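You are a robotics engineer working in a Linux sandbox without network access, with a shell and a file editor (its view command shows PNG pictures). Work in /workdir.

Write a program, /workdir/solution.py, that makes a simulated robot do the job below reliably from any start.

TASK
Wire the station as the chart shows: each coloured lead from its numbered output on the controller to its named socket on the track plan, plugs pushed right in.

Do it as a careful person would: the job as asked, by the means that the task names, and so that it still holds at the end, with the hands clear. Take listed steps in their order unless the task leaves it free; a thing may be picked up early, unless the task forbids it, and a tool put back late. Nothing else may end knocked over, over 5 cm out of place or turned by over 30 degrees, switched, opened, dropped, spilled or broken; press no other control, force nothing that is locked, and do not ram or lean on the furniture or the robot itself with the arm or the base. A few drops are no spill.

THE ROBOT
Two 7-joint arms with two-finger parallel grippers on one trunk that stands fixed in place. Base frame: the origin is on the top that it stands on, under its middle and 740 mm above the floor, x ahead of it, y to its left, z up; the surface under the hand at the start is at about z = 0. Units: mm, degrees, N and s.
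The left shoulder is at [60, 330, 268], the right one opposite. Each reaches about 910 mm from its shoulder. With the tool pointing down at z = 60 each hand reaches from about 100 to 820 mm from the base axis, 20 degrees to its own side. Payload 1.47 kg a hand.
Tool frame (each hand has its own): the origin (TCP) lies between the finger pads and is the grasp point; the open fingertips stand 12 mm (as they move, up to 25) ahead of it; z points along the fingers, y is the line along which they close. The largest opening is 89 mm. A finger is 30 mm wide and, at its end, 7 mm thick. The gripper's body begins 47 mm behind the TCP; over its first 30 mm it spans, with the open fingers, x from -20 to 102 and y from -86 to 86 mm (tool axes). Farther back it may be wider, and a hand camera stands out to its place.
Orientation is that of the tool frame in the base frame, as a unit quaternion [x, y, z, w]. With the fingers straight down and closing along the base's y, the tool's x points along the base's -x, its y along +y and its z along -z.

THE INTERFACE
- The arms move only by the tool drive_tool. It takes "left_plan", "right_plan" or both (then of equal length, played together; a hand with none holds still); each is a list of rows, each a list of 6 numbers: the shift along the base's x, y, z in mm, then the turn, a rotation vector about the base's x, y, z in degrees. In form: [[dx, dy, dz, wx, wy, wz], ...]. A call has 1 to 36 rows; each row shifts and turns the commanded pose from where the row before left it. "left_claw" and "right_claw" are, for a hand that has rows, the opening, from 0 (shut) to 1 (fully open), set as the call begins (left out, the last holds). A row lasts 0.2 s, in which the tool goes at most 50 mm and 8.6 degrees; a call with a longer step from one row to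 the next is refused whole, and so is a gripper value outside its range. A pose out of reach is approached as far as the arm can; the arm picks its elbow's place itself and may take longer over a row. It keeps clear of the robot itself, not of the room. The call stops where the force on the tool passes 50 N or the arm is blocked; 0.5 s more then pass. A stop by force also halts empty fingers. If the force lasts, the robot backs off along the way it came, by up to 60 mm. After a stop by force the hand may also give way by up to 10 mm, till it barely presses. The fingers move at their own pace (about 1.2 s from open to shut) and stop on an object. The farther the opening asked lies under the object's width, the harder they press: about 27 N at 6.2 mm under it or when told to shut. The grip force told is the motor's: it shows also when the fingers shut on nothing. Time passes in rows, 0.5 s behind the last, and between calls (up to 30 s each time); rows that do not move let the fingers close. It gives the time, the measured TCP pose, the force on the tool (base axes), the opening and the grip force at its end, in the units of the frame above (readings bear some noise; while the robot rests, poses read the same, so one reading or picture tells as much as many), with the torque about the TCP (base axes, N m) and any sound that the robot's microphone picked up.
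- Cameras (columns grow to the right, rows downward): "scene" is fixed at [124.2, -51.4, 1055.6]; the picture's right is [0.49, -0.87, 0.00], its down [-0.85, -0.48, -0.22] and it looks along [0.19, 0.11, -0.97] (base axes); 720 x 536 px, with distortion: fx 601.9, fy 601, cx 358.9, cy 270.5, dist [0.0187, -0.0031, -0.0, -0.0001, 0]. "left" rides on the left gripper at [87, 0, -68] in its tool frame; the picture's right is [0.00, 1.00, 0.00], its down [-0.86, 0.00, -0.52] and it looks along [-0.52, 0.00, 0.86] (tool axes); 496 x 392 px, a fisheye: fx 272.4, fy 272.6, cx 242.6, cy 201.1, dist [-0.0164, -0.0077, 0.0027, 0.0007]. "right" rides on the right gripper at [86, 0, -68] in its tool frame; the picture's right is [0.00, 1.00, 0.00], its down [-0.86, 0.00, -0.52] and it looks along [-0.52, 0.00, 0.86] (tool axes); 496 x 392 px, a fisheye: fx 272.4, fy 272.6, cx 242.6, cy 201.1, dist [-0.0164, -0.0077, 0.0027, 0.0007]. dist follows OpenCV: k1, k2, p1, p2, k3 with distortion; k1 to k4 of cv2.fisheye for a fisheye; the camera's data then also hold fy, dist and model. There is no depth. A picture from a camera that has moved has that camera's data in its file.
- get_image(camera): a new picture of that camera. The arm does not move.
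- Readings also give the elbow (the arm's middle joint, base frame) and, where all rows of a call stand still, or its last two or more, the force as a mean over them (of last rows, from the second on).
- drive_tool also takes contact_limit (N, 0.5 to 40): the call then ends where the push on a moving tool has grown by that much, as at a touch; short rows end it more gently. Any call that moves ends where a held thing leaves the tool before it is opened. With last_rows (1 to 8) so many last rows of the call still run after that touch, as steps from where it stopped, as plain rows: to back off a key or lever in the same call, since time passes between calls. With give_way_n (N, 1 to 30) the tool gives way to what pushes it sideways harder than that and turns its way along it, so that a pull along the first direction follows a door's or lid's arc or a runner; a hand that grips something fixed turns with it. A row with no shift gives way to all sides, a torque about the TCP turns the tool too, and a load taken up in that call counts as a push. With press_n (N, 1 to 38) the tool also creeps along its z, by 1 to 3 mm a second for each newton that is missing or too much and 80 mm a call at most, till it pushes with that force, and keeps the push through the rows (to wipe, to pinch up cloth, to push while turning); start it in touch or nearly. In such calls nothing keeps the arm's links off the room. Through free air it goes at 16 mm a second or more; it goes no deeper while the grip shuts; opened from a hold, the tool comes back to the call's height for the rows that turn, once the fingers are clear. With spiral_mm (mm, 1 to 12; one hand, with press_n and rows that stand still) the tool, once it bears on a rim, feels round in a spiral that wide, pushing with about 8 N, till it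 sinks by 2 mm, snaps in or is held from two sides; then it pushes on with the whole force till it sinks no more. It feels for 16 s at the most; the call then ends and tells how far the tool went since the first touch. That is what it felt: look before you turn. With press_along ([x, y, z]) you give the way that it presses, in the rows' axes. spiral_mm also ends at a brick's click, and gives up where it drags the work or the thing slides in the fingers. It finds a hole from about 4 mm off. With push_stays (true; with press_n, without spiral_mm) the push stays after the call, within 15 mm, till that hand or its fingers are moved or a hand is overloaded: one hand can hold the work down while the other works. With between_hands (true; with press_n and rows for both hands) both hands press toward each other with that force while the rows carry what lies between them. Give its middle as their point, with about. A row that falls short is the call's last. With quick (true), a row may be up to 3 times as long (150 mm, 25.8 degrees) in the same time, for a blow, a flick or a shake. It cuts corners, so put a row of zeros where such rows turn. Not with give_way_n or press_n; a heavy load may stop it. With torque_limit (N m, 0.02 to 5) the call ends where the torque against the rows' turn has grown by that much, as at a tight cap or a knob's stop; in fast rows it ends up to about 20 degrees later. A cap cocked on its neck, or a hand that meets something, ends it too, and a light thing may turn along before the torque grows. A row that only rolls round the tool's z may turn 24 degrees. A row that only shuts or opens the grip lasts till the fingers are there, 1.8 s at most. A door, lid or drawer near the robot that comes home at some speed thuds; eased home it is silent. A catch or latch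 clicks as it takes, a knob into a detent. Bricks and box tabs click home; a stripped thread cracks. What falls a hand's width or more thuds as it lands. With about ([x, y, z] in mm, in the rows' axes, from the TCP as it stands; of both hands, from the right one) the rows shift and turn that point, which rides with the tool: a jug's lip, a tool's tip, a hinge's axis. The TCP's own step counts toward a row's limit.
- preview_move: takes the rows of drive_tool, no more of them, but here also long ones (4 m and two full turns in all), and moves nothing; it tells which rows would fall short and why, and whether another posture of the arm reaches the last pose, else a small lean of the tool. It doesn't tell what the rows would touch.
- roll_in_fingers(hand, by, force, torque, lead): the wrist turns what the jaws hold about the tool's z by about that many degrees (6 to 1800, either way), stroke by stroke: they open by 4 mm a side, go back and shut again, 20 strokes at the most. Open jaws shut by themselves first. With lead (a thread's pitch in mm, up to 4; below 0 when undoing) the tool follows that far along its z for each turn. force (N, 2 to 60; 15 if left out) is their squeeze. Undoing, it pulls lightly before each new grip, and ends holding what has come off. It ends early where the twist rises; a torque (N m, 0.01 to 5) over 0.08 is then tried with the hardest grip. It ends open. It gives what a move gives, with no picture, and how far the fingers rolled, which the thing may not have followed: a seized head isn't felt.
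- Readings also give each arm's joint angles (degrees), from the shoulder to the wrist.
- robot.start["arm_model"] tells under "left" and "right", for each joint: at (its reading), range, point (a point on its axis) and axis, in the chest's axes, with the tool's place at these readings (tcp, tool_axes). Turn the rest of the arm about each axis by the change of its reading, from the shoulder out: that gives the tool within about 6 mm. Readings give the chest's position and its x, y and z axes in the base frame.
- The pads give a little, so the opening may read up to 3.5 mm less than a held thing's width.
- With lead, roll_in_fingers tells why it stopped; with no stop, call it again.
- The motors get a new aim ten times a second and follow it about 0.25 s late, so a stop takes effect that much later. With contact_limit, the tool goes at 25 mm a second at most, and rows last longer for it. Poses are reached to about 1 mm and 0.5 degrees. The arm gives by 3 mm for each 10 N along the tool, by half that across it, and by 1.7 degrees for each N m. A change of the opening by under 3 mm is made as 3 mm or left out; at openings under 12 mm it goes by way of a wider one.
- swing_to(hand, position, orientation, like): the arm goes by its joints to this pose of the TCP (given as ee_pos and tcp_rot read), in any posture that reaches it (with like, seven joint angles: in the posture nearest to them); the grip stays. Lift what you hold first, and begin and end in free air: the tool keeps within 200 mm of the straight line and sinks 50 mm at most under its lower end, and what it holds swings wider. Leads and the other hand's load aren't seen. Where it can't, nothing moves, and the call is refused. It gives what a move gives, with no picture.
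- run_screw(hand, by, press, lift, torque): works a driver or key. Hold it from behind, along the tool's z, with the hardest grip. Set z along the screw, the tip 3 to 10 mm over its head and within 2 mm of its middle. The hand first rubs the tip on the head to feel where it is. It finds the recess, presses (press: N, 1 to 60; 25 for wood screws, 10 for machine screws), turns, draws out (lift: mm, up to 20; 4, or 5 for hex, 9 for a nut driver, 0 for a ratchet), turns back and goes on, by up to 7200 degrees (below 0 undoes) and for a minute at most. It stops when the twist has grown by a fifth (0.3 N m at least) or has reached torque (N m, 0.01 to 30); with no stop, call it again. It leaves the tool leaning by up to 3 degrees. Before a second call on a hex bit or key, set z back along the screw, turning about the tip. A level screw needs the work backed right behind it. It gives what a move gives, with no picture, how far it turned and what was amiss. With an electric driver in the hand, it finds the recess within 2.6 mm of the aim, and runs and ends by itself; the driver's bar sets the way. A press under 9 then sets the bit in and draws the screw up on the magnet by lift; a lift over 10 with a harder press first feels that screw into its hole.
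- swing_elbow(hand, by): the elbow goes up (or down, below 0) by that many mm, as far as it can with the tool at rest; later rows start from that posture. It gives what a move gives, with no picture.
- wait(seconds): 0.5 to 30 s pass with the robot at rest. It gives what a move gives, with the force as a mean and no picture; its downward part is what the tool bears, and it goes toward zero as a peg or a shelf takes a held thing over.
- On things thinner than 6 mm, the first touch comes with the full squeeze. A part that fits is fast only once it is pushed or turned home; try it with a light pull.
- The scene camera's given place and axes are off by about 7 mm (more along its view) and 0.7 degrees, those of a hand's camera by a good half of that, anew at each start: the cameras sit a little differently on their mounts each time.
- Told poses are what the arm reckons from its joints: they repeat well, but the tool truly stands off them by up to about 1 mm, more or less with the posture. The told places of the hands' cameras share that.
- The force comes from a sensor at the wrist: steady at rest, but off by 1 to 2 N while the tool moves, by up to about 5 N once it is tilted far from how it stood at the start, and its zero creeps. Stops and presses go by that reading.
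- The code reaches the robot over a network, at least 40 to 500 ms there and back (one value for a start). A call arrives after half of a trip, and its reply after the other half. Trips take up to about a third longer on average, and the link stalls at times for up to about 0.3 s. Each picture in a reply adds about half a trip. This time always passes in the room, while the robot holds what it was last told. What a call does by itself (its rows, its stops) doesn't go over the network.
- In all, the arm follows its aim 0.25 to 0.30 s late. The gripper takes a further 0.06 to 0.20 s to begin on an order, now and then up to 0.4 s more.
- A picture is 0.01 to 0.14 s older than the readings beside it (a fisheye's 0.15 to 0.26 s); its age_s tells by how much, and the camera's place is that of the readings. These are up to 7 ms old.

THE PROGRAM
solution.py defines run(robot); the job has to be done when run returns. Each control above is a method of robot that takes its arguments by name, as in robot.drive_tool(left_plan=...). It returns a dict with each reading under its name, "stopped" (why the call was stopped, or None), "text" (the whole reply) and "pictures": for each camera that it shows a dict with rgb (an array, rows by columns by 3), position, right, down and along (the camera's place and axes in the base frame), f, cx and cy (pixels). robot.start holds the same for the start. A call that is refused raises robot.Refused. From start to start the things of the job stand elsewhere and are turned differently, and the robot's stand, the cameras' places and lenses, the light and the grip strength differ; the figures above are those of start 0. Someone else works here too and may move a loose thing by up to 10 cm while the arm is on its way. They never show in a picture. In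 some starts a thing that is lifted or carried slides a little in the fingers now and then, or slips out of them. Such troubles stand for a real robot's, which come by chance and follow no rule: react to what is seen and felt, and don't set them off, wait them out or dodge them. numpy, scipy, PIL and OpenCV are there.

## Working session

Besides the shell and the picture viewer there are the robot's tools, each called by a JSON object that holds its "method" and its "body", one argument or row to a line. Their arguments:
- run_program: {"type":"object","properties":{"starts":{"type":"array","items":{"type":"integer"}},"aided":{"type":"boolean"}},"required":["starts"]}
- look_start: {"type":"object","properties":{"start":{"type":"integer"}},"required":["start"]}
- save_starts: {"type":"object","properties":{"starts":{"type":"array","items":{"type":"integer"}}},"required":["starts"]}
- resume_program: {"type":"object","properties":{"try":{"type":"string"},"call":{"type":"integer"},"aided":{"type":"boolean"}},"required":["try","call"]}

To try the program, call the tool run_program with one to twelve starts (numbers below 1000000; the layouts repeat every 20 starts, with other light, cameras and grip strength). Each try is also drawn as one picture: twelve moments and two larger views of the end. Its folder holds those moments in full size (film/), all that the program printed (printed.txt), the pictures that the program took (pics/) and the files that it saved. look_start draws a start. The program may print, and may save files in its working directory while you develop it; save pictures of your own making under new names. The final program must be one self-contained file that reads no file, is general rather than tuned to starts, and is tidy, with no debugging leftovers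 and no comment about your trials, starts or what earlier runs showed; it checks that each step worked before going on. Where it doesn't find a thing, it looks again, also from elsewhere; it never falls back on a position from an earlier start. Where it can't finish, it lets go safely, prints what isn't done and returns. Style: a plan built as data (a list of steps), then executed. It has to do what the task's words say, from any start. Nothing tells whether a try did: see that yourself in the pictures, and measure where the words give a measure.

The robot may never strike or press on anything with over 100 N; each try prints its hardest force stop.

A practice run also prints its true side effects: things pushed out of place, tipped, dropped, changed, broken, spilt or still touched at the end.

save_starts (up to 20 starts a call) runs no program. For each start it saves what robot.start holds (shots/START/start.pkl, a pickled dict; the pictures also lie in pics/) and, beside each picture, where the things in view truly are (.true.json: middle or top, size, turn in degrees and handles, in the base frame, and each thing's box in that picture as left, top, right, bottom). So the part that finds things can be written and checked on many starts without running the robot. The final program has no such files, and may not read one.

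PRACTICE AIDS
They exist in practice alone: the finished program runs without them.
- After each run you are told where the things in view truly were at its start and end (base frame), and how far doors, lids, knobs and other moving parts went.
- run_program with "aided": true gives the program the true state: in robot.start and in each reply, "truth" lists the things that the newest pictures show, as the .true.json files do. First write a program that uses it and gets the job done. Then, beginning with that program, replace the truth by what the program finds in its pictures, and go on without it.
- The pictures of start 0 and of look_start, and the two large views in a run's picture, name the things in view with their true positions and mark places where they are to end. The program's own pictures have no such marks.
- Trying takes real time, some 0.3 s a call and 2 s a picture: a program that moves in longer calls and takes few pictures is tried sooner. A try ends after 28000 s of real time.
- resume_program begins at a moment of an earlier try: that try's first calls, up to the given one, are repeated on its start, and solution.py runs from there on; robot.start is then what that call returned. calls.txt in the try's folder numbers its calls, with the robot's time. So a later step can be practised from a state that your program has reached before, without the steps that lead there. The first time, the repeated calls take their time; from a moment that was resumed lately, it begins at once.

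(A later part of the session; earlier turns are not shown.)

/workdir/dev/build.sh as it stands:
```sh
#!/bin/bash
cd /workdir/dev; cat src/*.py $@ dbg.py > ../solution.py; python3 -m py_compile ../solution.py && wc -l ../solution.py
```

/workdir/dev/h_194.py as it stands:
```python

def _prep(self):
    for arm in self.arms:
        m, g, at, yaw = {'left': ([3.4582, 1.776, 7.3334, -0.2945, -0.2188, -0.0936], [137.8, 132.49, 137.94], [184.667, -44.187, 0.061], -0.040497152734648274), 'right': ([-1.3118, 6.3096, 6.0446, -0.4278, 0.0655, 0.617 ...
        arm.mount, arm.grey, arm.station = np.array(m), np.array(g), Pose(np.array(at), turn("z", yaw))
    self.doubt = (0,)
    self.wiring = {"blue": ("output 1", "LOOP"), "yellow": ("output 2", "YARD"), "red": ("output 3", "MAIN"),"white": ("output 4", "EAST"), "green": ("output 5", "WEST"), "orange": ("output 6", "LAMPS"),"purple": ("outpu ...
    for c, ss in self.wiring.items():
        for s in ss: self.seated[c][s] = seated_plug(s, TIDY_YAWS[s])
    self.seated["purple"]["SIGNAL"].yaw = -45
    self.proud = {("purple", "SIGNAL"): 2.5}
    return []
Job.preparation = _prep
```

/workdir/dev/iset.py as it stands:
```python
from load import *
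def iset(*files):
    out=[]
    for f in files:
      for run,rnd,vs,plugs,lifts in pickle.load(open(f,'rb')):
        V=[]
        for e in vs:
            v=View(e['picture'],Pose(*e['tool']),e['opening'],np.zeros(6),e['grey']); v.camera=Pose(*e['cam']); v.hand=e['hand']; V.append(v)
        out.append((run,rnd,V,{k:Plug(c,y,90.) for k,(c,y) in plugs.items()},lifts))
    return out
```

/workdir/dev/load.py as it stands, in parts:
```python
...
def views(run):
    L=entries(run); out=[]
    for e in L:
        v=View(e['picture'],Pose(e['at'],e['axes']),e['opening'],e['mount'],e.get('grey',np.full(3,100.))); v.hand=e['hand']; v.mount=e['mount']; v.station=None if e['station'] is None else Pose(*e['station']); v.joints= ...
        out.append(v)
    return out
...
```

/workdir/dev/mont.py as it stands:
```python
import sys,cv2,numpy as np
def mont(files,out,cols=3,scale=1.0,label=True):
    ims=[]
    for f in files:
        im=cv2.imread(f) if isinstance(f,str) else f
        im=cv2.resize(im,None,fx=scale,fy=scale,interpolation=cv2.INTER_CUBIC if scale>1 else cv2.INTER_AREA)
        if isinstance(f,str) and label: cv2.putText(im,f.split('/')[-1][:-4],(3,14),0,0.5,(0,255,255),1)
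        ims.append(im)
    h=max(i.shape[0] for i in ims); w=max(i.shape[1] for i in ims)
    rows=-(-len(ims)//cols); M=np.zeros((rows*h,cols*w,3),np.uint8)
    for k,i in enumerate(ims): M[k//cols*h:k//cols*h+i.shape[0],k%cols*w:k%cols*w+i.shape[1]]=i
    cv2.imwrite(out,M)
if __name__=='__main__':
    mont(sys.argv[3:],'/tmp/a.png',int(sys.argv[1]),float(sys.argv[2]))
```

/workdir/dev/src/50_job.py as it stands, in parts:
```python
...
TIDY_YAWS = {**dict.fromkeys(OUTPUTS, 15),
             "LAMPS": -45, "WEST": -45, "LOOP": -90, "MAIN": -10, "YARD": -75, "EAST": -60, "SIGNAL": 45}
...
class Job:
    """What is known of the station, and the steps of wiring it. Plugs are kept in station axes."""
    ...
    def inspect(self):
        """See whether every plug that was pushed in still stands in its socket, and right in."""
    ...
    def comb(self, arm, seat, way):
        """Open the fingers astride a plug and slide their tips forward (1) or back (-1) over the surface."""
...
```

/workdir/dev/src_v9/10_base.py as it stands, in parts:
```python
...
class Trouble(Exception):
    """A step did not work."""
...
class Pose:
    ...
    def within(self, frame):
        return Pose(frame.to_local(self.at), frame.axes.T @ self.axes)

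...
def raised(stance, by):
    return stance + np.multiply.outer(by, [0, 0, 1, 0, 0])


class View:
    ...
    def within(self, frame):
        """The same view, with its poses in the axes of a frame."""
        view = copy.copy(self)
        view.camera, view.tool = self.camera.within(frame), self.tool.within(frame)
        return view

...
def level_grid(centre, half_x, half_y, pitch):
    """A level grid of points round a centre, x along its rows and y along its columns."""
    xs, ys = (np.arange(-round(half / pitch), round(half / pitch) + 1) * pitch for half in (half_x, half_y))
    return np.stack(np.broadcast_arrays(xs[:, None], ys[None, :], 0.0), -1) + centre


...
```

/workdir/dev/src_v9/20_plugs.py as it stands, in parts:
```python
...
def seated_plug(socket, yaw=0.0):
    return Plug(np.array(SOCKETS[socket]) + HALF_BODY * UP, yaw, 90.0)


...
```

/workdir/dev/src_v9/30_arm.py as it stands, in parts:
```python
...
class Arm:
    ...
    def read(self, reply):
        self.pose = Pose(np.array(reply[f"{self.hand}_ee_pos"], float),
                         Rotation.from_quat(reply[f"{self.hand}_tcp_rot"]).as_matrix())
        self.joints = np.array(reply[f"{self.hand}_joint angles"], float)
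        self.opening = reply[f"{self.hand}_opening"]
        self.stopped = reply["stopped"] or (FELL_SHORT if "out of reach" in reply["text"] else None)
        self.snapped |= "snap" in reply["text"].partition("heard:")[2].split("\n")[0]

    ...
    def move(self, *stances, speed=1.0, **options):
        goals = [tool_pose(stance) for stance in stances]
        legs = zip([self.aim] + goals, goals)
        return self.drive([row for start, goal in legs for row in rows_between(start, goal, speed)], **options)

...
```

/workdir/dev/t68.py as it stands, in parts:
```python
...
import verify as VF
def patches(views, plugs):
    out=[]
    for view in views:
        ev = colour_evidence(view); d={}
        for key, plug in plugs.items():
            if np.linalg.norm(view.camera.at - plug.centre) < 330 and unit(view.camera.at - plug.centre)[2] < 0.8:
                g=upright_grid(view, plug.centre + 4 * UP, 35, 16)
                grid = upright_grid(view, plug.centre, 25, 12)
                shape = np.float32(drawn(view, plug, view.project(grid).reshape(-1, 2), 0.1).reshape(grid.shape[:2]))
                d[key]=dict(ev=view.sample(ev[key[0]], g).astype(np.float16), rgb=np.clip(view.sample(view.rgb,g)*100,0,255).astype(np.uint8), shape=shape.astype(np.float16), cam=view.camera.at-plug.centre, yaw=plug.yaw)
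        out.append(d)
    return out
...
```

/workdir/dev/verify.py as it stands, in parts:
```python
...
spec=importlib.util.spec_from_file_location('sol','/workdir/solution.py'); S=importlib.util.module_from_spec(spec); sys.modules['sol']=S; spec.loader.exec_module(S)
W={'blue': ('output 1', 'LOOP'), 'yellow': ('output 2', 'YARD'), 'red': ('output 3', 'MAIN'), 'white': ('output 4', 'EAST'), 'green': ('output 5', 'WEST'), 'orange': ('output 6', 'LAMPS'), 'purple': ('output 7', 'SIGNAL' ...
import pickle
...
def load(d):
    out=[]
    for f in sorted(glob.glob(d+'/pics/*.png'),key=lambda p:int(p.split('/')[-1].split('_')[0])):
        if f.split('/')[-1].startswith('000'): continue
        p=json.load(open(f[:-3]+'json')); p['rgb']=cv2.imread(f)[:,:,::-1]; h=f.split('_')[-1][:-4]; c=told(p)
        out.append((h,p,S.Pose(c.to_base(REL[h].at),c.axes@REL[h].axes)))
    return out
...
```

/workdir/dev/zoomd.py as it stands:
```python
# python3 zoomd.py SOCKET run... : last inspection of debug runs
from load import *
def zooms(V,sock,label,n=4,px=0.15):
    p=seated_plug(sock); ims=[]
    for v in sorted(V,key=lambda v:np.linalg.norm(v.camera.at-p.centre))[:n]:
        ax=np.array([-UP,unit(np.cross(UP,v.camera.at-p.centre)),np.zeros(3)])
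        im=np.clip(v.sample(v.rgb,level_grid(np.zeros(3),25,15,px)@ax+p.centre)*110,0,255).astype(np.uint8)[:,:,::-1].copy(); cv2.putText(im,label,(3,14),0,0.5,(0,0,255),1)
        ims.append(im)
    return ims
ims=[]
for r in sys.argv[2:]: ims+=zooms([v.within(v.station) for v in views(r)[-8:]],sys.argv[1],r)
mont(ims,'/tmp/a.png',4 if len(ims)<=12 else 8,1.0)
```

View /tmp/a.png

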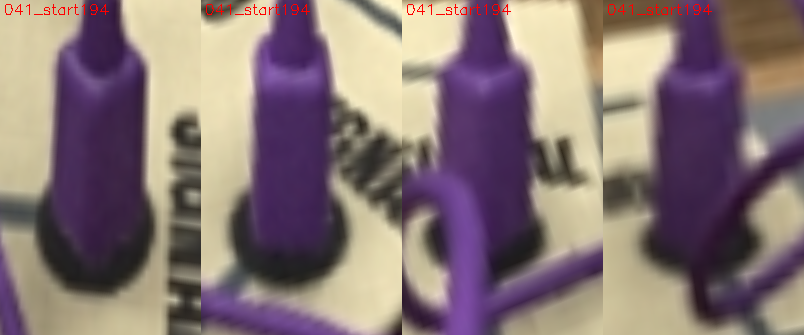

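```bash
cd /workdir/dev; cat > h_194b.py <<'E'
_tap = Job.take_and_push
_first = [True]
def _tap2(self, arm, seat, height):
    if _first[0]:
        _first[0] = False
        arm.move(raised(seat, height), speed=0.2, contact_limit=6)
        self.comb(arm, seat, -1)
        _tap(self, arm, seat, height)
        raise Trouble("pinch made")
    _tap(self, arm, seat, height)
Job.take_and_push = _tap2
_press = Job.press
def _press2(self, colour, socket):
    if self.attempt == 1:
        keep = dict(self.proud); self.inspect(); self.proud = keep
    _press(self, colour, socket)
Job.press = _press2
E
./build.sh h_194.py h_194b.py
```

```text
1624 ../solution.py
```

{"method": "resume_program", "body": {
  "try": "040_start194",
  "call": 630
}}

```text
start 194: the program ran to its end; ended at 1508 s after 131 calls; force stops 0; side effects: none; picture: runs/042_start194/film.png
truly, at the start (base frame, mm): red lead middle [288.0, -250.0, 14.0]; red plug middle [178.0, -233.0, 18.0], turned 90.0 degrees; red plug middle [178.0, -266.0, 18.0], turned 90.0 degrees; blue lead middle [288.0, 227.0, 14.0]; blue plug middle [178.0, 244.0, 18.0], turned 90.0 degrees; blue plug middle [178.0, 211.0, 18.0], turned 90.0 degrees; yellow lead middle [289.0, -390.0, 14.0]; yellow plug middle [178.0, -373.0, 18.0], turned 90.0 degrees; yellow plug middle [178.0, -406.0, 18.0], turned 90.0 degrees; green lead middle [288.0, 160.0, 14.0]; green plug middle [178.0, 177.0, 18.0], turned 90.0 degrees; green plug middle [178.0, 144.0, 18.0], turned 90.0 degrees; white lead middle [288.0, 294.0, 14.0]; white plug middle [178.0, 311.0, 18.0], turned 90.0 degrees; white plug middle [178.0, 278.0, 18.0], turned 90.0 degrees; purple lead middle [289.0, -320.0, 14.0]
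truly, at the end (base frame, mm): red lead middle [244.0, -74.0, 64.0]; red plug middle [297.0, -45.0, 51.0], turned 79.0 degrees; red plug middle [184.0, -3.0, 61.0], turned 135.0 degrees; blue lead middle [295.0, 21.0, 71.0]; blue plug middle [337.0, -40.0, 51.0], turned -16.0 degrees; blue plug middle [184.0, 81.0, 61.0], turned 75.0 degrees; yellow lead middle [253.0, -82.0, 95.0]; yellow plug middle [365.0, -130.0, 51.0], turned 14.0 degrees; yellow plug middle [184.0, 39.0, 61.0], turned 75.0 degrees; green lead middle [250.0, 5.0, 67.0]; green plug middle [184.0, -87.0, 61.0], turned 1.0 degrees; green plug middle [297.0, 40.0, 51.0], turned 44.0 degrees; white lead middle [282.0, -60.0, 85.0]; white plug middle [297.0, -130.0, 52.0], turned 30.0 degrees; white plug middle [184.0, -45.0, 61.0], turned 104.0 degrees; purple lead middle [299.0, -194.0, 76.0]
Could not push the purple plug right into SIGNAL: pinch made
The station is wired.
cpu 4 t 1508 calls 131
```

```bash
cd /workdir/dev; grep -E "==|push|comb|seated|TROUBLE" ../runs/042_start194/trace.txt | sed -E "s/.*(seated\?).*('SIGNAL': [^,}]*).*/\1 \2/" | cut -c1-100; python3 - <<'E'
import sys; sys.argv=['x','SIGNAL']
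src=open('zoomd.py').read().split("ims=[]\nfor r")[0]; exec(src)
V=[v.within(v.station) for v in views('042_start194')]
mont(zooms(V[:8],'SIGNAL','mid')+zooms(V[-8:],'SIGNAL','end'),'/tmp/a.png',4,1.0)
E
```

```text
== press purple SIGNAL
  comb -1
    push 3 short -4.3 [35.   0.1] 
    push 25 short -0.3 [-1.2 -0.8] 
TROUBLE pinch made
seated? 'SIGNAL': -0.5
== press purple SIGNAL
    push 25 short 2.5 [-0.1 -0.6] 
  comb 1
    push 3 short -4.3 [0.2 0.1] 
    push 25 short 2.3 [-0.6 -0.4] 
  comb -1
    push 3 short -4.2 [36.6  0.3] 
    push 25 short 2.6 [-0.3 -0.9] 
seated? 'SIGNAL': 0.5
```

View /tmp/a.png

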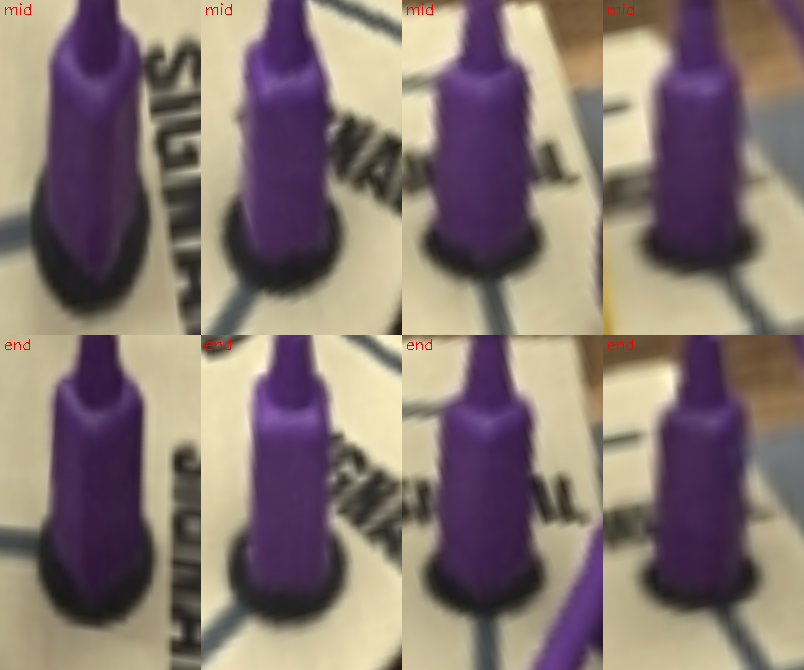

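```bash
cd /workdir/dev; sed -i 's/self.comb(arm, seat, -1)/self.comb(arm, seat, 1)/' h_194b.py; ./build.sh h_194.py h_194b.py
```

```text
1624 ../solution.py
```

{"method": "resume_program", "body": {
  "try": "040_start194",
  "call": 630
}}

```text
start 194: the program ran to its end; ended at 1503 s after 130 calls; force stops 0; side effects: none; picture: runs/043_start194/film.png
truly, at the start (base frame, mm): red lead middle [288.0, -250.0, 14.0]; red plug middle [178.0, -233.0, 18.0], turned 90.0 degrees; red plug middle [178.0, -266.0, 18.0], turned 90.0 degrees; blue lead middle [288.0, 227.0, 14.0]; blue plug middle [178.0, 244.0, 18.0], turned 90.0 degrees; blue plug middle [178.0, 211.0, 18.0], turned 90.0 degrees; yellow lead middle [289.0, -390.0, 14.0]; yellow plug middle [178.0, -373.0, 18.0], turned 90.0 degrees; yellow plug middle [178.0, -406.0, 18.0], turned 90.0 degrees; green lead middle [288.0, 160.0, 14.0]; green plug middle [178.0, 177.0, 18.0], turned 90.0 degrees; green plug middle [178.0, 144.0, 18.0], turned 90.0 degrees; white lead middle [288.0, 294.0, 14.0]; white plug middle [178.0, 311.0, 18.0], turned 90.0 degrees; white plug middle [178.0, 278.0, 18.0], turned 90.0 degrees; purple lead middle [289.0, -320.0, 14.0]
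truly, at the end (base frame, mm): red lead middle [244.0, -74.0, 64.0]; red plug middle [297.0, -45.0, 51.0], turned 79.0 degrees; red plug middle [184.0, -3.0, 61.0], turned 135.0 degrees; blue lead middle [295.0, 21.0, 71.0]; blue plug middle [337.0, -40.0, 51.0], turned -16.0 degrees; blue plug middle [184.0, 81.0, 61.0], turned 75.0 degrees; yellow lead middle [253.0, -82.0, 96.0]; yellow plug middle [365.0, -130.0, 51.0], turned 14.0 degrees; yellow plug middle [184.0, 39.0, 61.0], turned 75.0 degrees; green lead middle [250.0, 5.0, 67.0]; green plug middle [184.0, -87.0, 61.0], turned 1.0 degrees; green plug middle [297.0, 40.0, 51.0], turned 44.0 degrees; white lead middle [282.0, -60.0, 85.0]; white plug middle [297.0, -130.0, 52.0], turned 30.0 degrees; white plug middle [184.0, -45.0, 61.0], turned 104.0 degrees; purple lead middle [301.0, -184.0, 75.0]
Could not push the purple plug right into SIGNAL: pinch made
The station is wired.
cpu 4 t 1503 calls 130
```

```bash
cd /workdir/dev; grep -E "==|push|comb|seated|TROUBLE" ../runs/043_start194/trace.txt | sed -E "s/.*(seated\?).*('SIGNAL': [^,}]*).*/\1 \2/" | cut -c1-100; python3 - <<'E'
import sys; sys.argv=['x','SIGNAL']
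src=open('zoomd.py').read().split("ims=[]\nfor r")[0]; exec(src)
V=[v.within(v.station) for v in views('043_start194')]
mont(zooms(V[:8],'SIGNAL','mid')+zooms(V[-8:],'SIGNAL','end'),'/tmp/a.png',4,1.0)
E
```

```text
== press purple SIGNAL
  comb 1
    push 3 short -4.4 [-0.7 -0.6] 
    push 25 short 1.3 [-0.5 -1. ] 
TROUBLE pinch made
seated? 'SIGNAL': 0.0
== press purple SIGNAL
    push 25 short 2.0 [ 0.3 -0.7] 
  comb 1
    push 3 short -4.3 [0.1 0.7] 
    push 25 short -0.9 [-0.3 -0.6] 
  comb -1
    push 3 short -4.1 [36.6  0.5] 
    push 25 short -0.2 [-1.1 -0.3] 
seated? 'SIGNAL': 1.5
```

View /tmp/a.png

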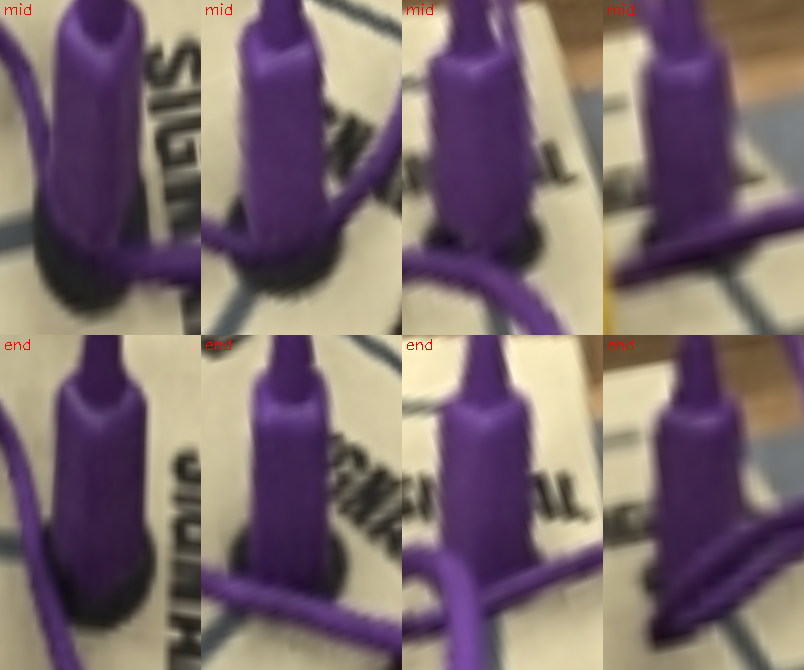

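```bash
cd /workdir/dev; cat > t72.py <<'E'
import pickle,numpy as np,cv2,sys
from mont import mont
R=pickle.load(open('patches.pkl','rb')); last={}
for run,rnd,F in R:
    if run[:3] in sys.argv[2].split(','): last[run]=F
ims=[]
for run,F in last.items():
    P=sorted([p for d in F for k,p in d.items() if k[1]==sys.argv[1]],key=lambda p:np.linalg.norm(p['cam']))[:2]
    im=np.hstack([cv2.resize(np.clip(p['rgb'][18:112,12:53]*1.15,0,255).astype(np.uint8)[::-1,:,::-1].copy(),None,fx=2,fy=2,interpolation=cv2.INTER_CUBIC) for p in P])
    cv2.putText(im,run[9:],(60,12),0,0.45,(0,0,255),1); ims.append(im)
mont(ims,'/tmp/a.png',9,1.0)
E
python3 t72.py SIGNAL 032,035,039,040; cp /tmp/a.png /tmp/s1.png; python3 t72.py "output 7" 032,035,039,040; cp /tmp/a.png /tmp/s2.png
```

```text
(no output)
```

View /tmp/s1.png

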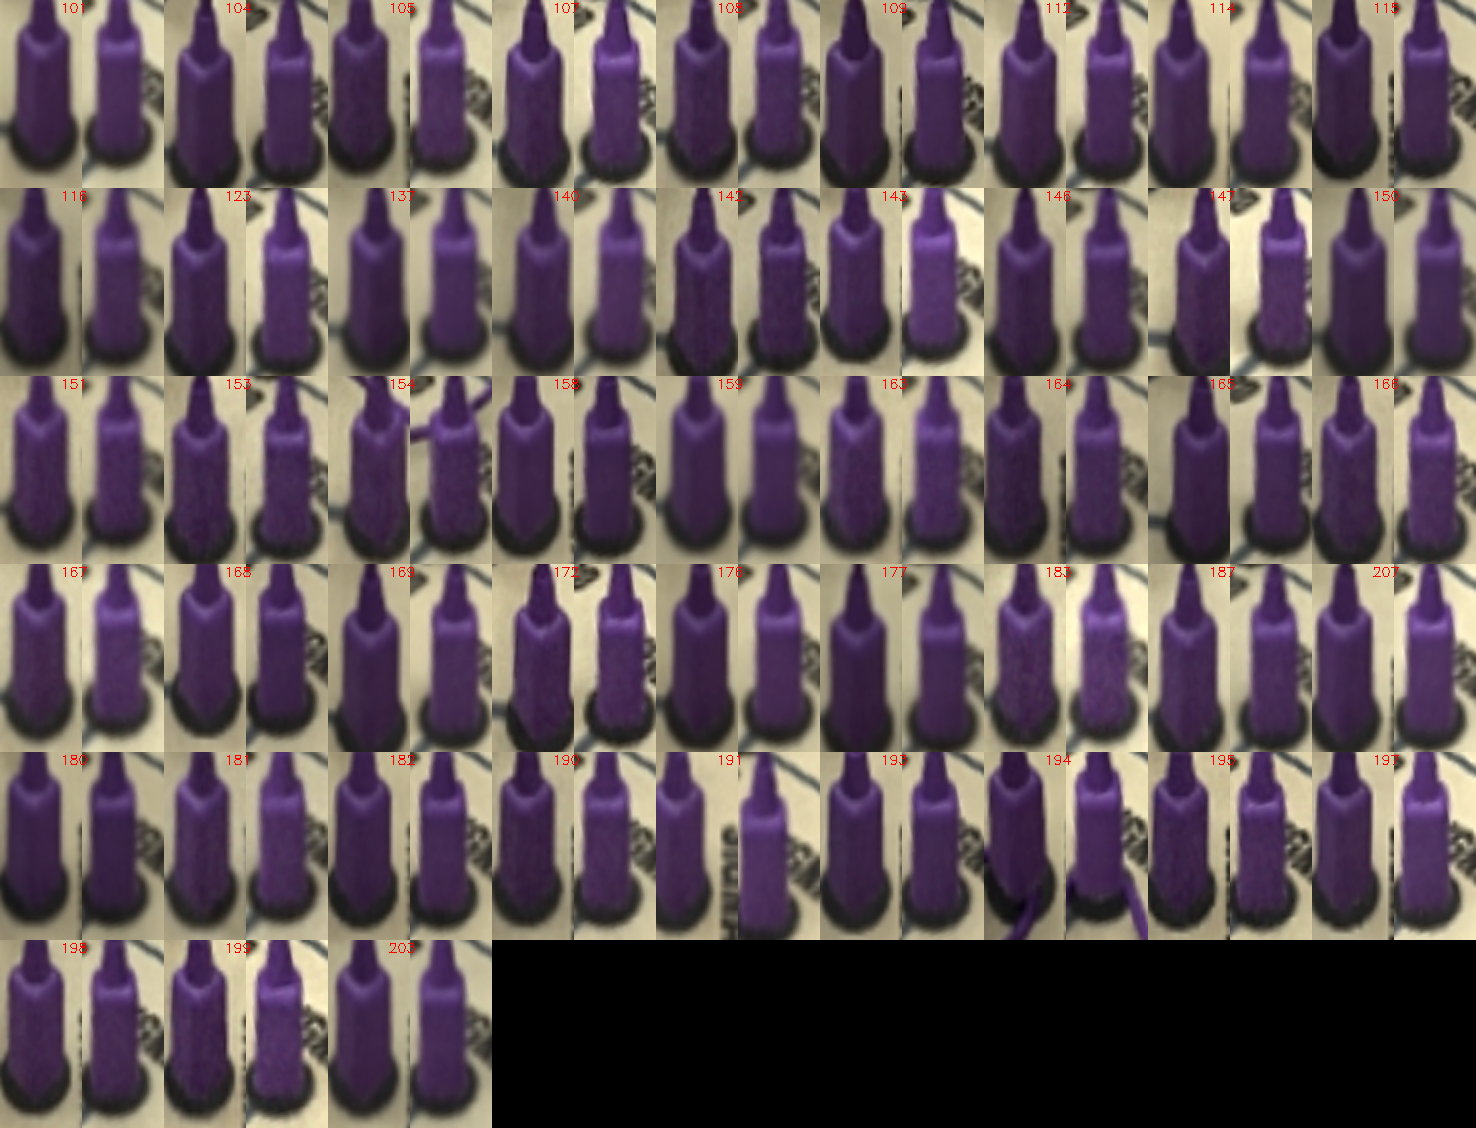

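View /tmp/s2.png

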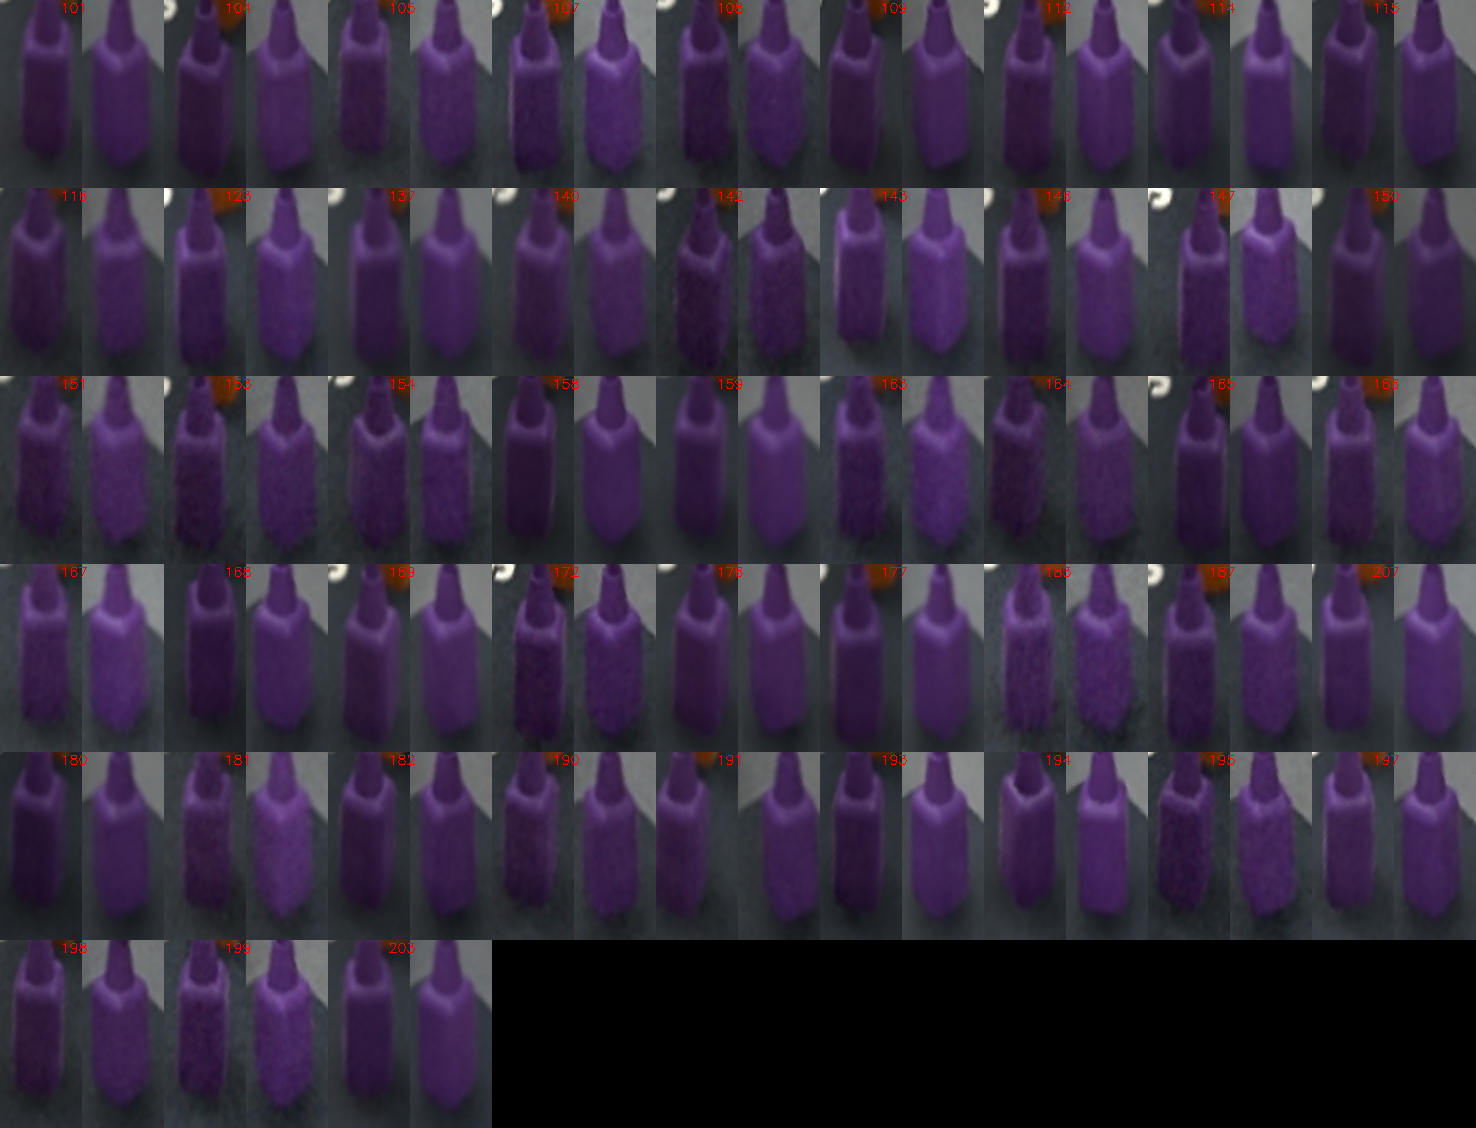

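```bash
cd /workdir/dev; python3 t72.py LAMPS 032,035,039,040; cp /tmp/a.png /tmp/s1.png; python3 t72.py "output 6" 032,035,039,040; cp /tmp/a.png /tmp/s2.png
```

```text
(no output)
```

View /tmp/s1.png

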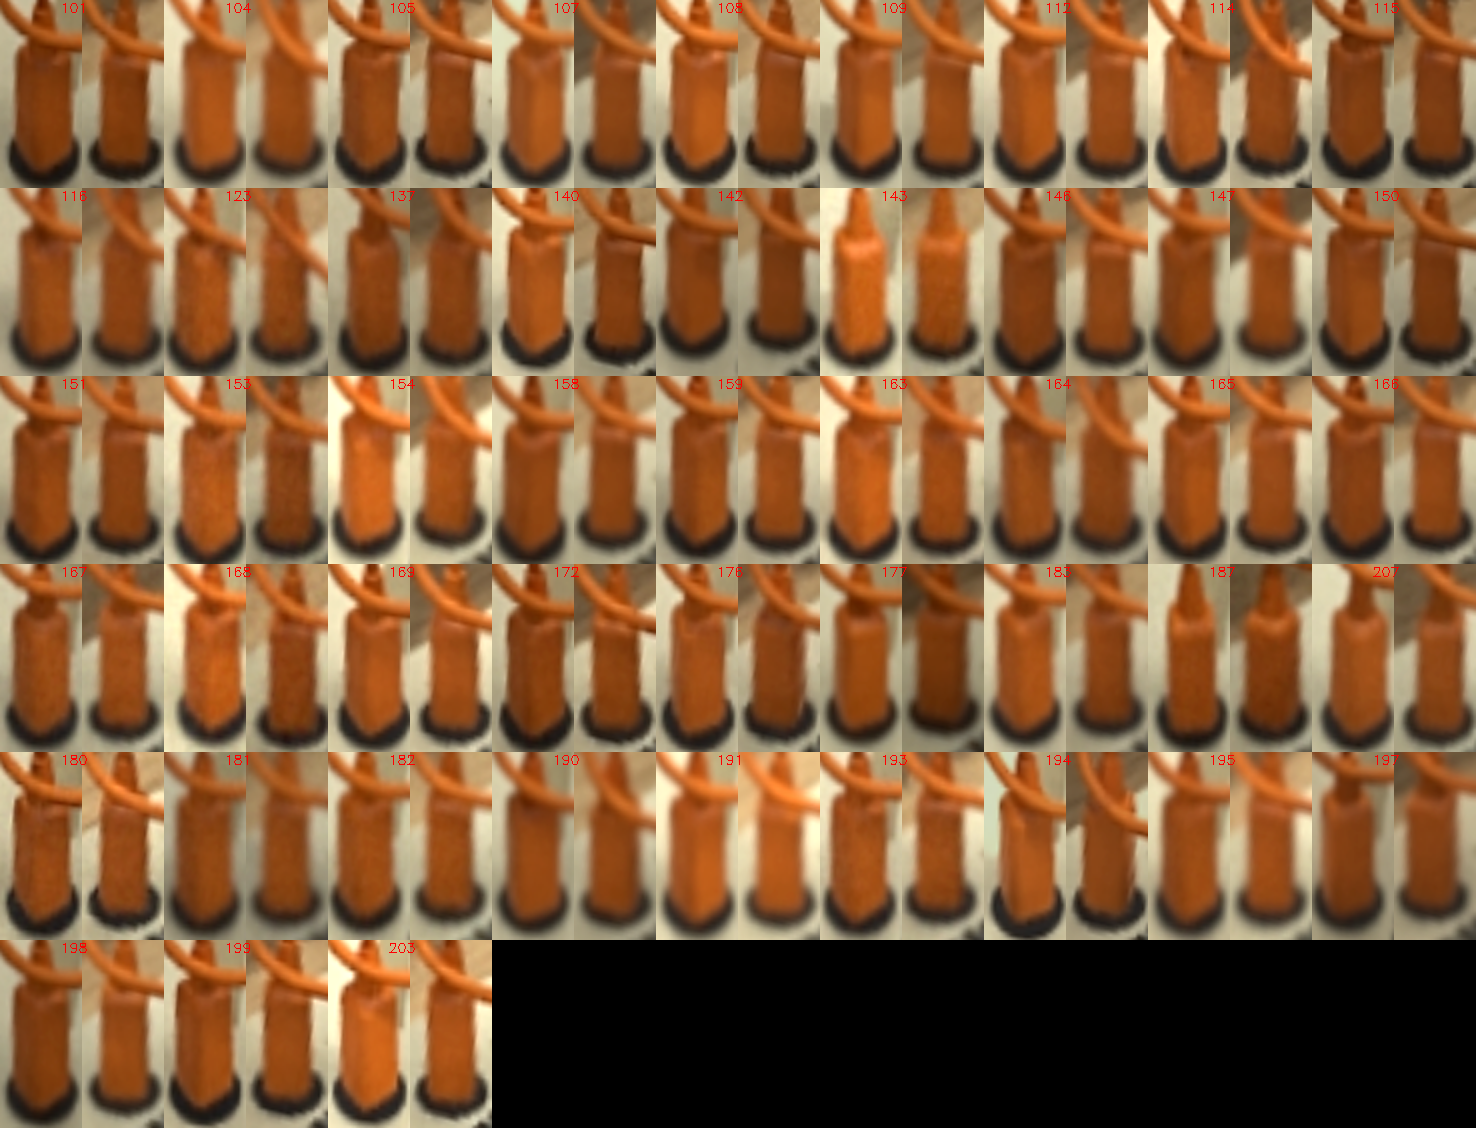

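View /tmp/s2.png

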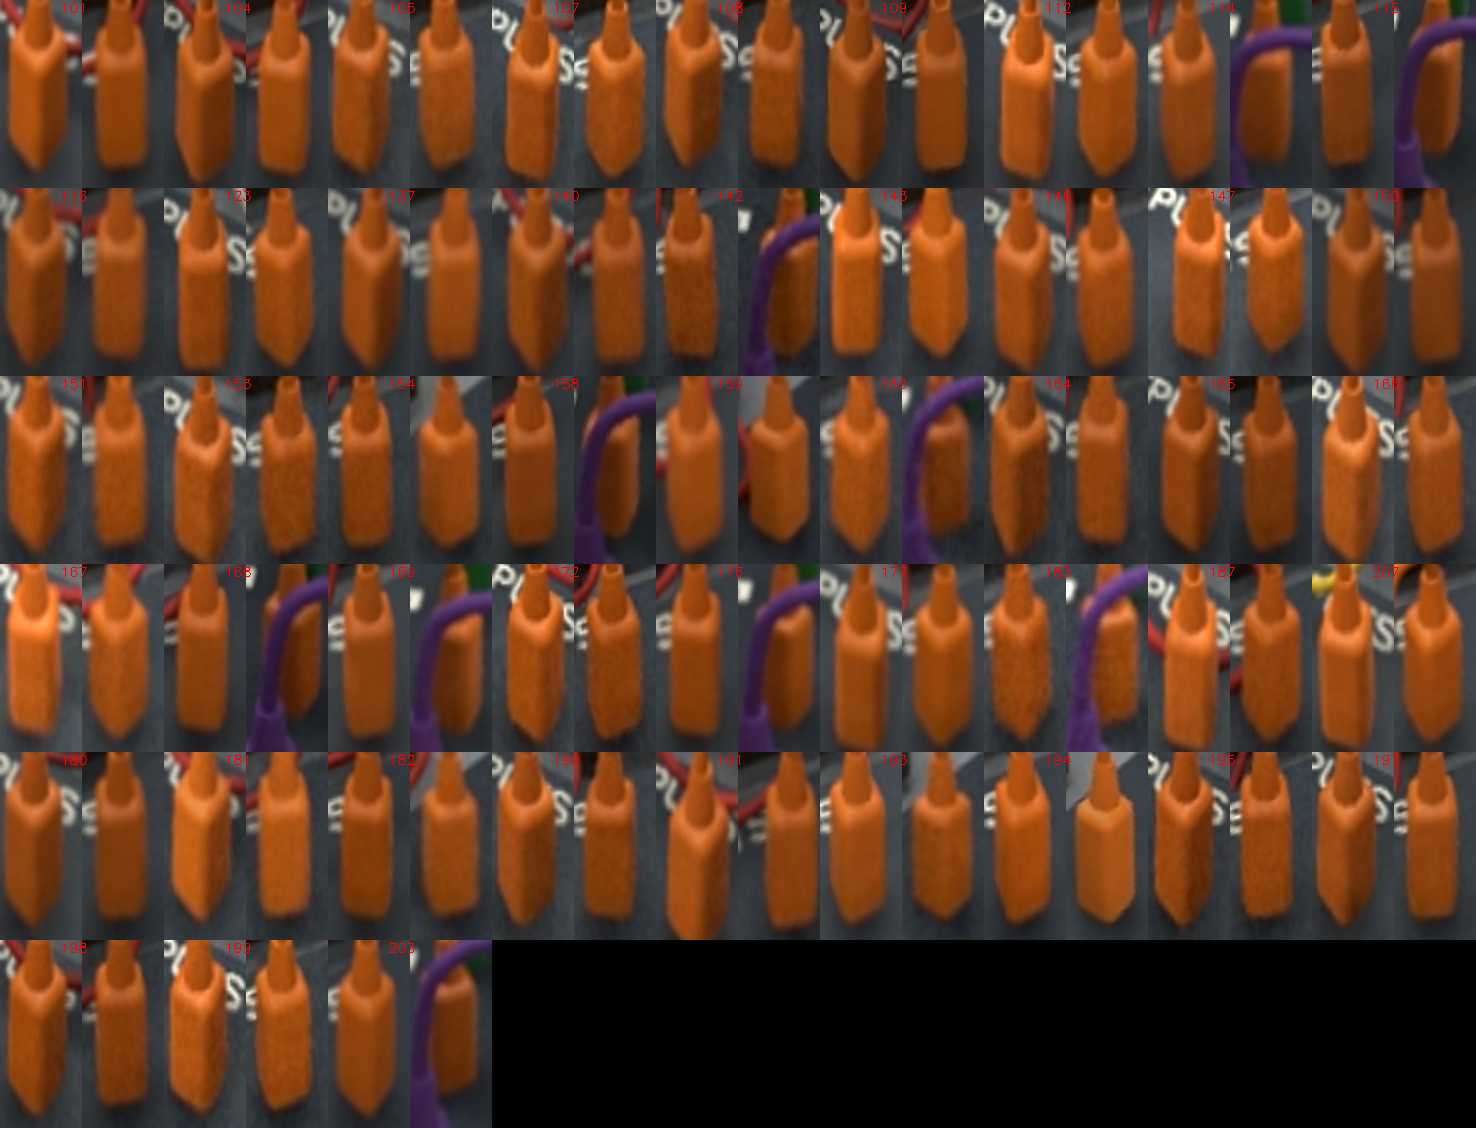

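```bash
cd /workdir/dev; cat > t73.py <<'E'
from load import *
R=pickle.load(open('patches.pkl','rb'))
src=open('t68.py').read(); exec(src[src.index('def patches'):src.index('R=[]')])
P={(c,s):seated_plug(s,TIDY_YAWS[s]) for c,ss in {'blue': ('output 1', 'LOOP'), 'yellow': ('output 2', 'YARD'), 'red': ('output 3', 'MAIN'), 'white': ('output 4', 'EAST'), 'green': ('output 5', 'WEST'), 'orange': ('output 6', 'LAMPS'), 'purple': ('output 7', 'SIGNAL')}.items() for s in ss}
V=[v.within(v.station) for v in views('043_start194')]
R+=[('043mid',0,patches(V[:8],P)),('043end',0,patches(V[-8:],P))]
out=[]
for run,rnd,F in R:
    S={}
    for d in F:
        if not d: continue
        fit={}
        for k,p in d.items():
            sh=np.float32(p['shape']); o=sh-cv2.GaussianBlur(sh,(0,0),4); fit[k]=cv2.matchTemplate(np.float32(p['ev']),o,cv2.TM_CCORR)/np.abs(o).sum()
        c=sum(fit.values())[4:23,2:-2]; r,c=np.unravel_index(c.argmax(),c.shape)
        for k,p in d.items():
            e=np.float32(p['ev'])[r+4:r+4+101,c+2:c+2+49]
            g=level_grid(np.zeros(3),25,12,0.5); z,y=g[...,0],np.abs(g[...,1])
            band=(z>-18)&(z<-6)&(y>9.5)
            # the best row of each side
            a=np.where(band,e,-1); l=a[:,:5].mean(1).max(); rr=a[:,-5:].mean(1).max()
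            S.setdefault(k,[]).append(max(l,rr))
    for k,v in S.items(): out.append((float(np.percentile(v,25)),run,rnd,k))
out.sort(key=lambda x:-x[0])
print(len(R),[(t,sum(x[0]>t for x in out),sum(x[0]>t and x[3][0]!='white' for x in out)) for t in (0.2,0.4,0.6,0.8,0.9)])
print([(i,x) for i,x in enumerate(out) if x[3][1]=='SIGNAL' and x[1] in ('040_start194','043mid','043end')])
print(Counter(x[3] for x in out if x[0]>0.6).most_common())
E
python3 t73.py
```

```text
86 [(0.2, 86, 3), (0.4, 85, 2), (0.6, 84, 1), (0.8, 84, 1), (0.9, 83, 0)]
[(83, (0.8846679925918579, '043end', 0, ('purple', 'SIGNAL'))), (84, (0.5777587890625, '043mid', 0, ('purple', 'SIGNAL'))), (85, (0.3927856385707855, '040_start194', 9, ('purple', 'SIGNAL')))]
[(('white', 'EAST'), 83), (('purple', 'SIGNAL'), 1)]
```

```bash
cd /workdir/dev; cat >> t73.py <<'E'
o=[x for x in out if x[3]!=('white','EAST')]
print([(t,sum(x[0]>t for x in o)) for t in (0.1,0.05,0.0,-0.05,-0.1,-0.2,-0.4)])
for x in o[:12]: print(x)
print([(i,x) for i,x in enumerate(o) if x[3][1]=='output 6' and x[1] in ('018_start70','018_start78')])
print(Counter(x[3] for x in o if x[0]>-0.1).most_common())
E
python3 t73.py | tail -16
```

```text
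[(('white', 'EAST'), 83), (('purple', 'SIGNAL'), 1)]
[(0.1, 3), (0.05, 3), (0.0, 4), (-0.05, 206), (-0.1, 228), (-0.2, 271), (-0.4, 361)]
(0.8846679925918579, '043end', 0, ('purple', 'SIGNAL'))
(0.5777587890625, '043mid', 0, ('purple', 'SIGNAL'))
(0.3927856385707855, '040_start194', 9, ('purple', 'SIGNAL'))
(0.00011148452904308215, '040_start194', 9, ('green', 'WEST'))
(0.0, '018_start60', 0, ('green', 'WEST'))
(0.0, '018_start61', 0, ('green', 'WEST'))
(0.0, '018_start61', 0, ('red', 'MAIN'))
(0.0, '018_start61', 0, ('blue', 'LOOP'))
(0.0, '018_start64', 0, ('green', 'WEST'))
(0.0, '018_start65', 0, ('green', 'WEST'))
(0.0, '018_start65', 0, ('blue', 'LOOP'))
(0.0, '018_start66', 0, ('green', 'WEST'))
[(20, (0.0, '018_start70', 0, ('orange', 'output 6'))), (22, (0.0, '018_start70', 1, ('orange', 'output 6'))), (35, (0.0, '018_start78', 0, ('orange', 'output 6'))), (38, (0.0, '018_start78', 1, ('orange', 'output 6')))]
[(('green', 'WEST'), 86), (('blue', 'LOOP'), 79), (('red', 'MAIN'), 39), (('purple', 'SIGNAL'), 13), (('orange', 'output 6'), 8), (('yellow', 'output 2'), 2), (('orange', 'LAMPS'), 1)]
```

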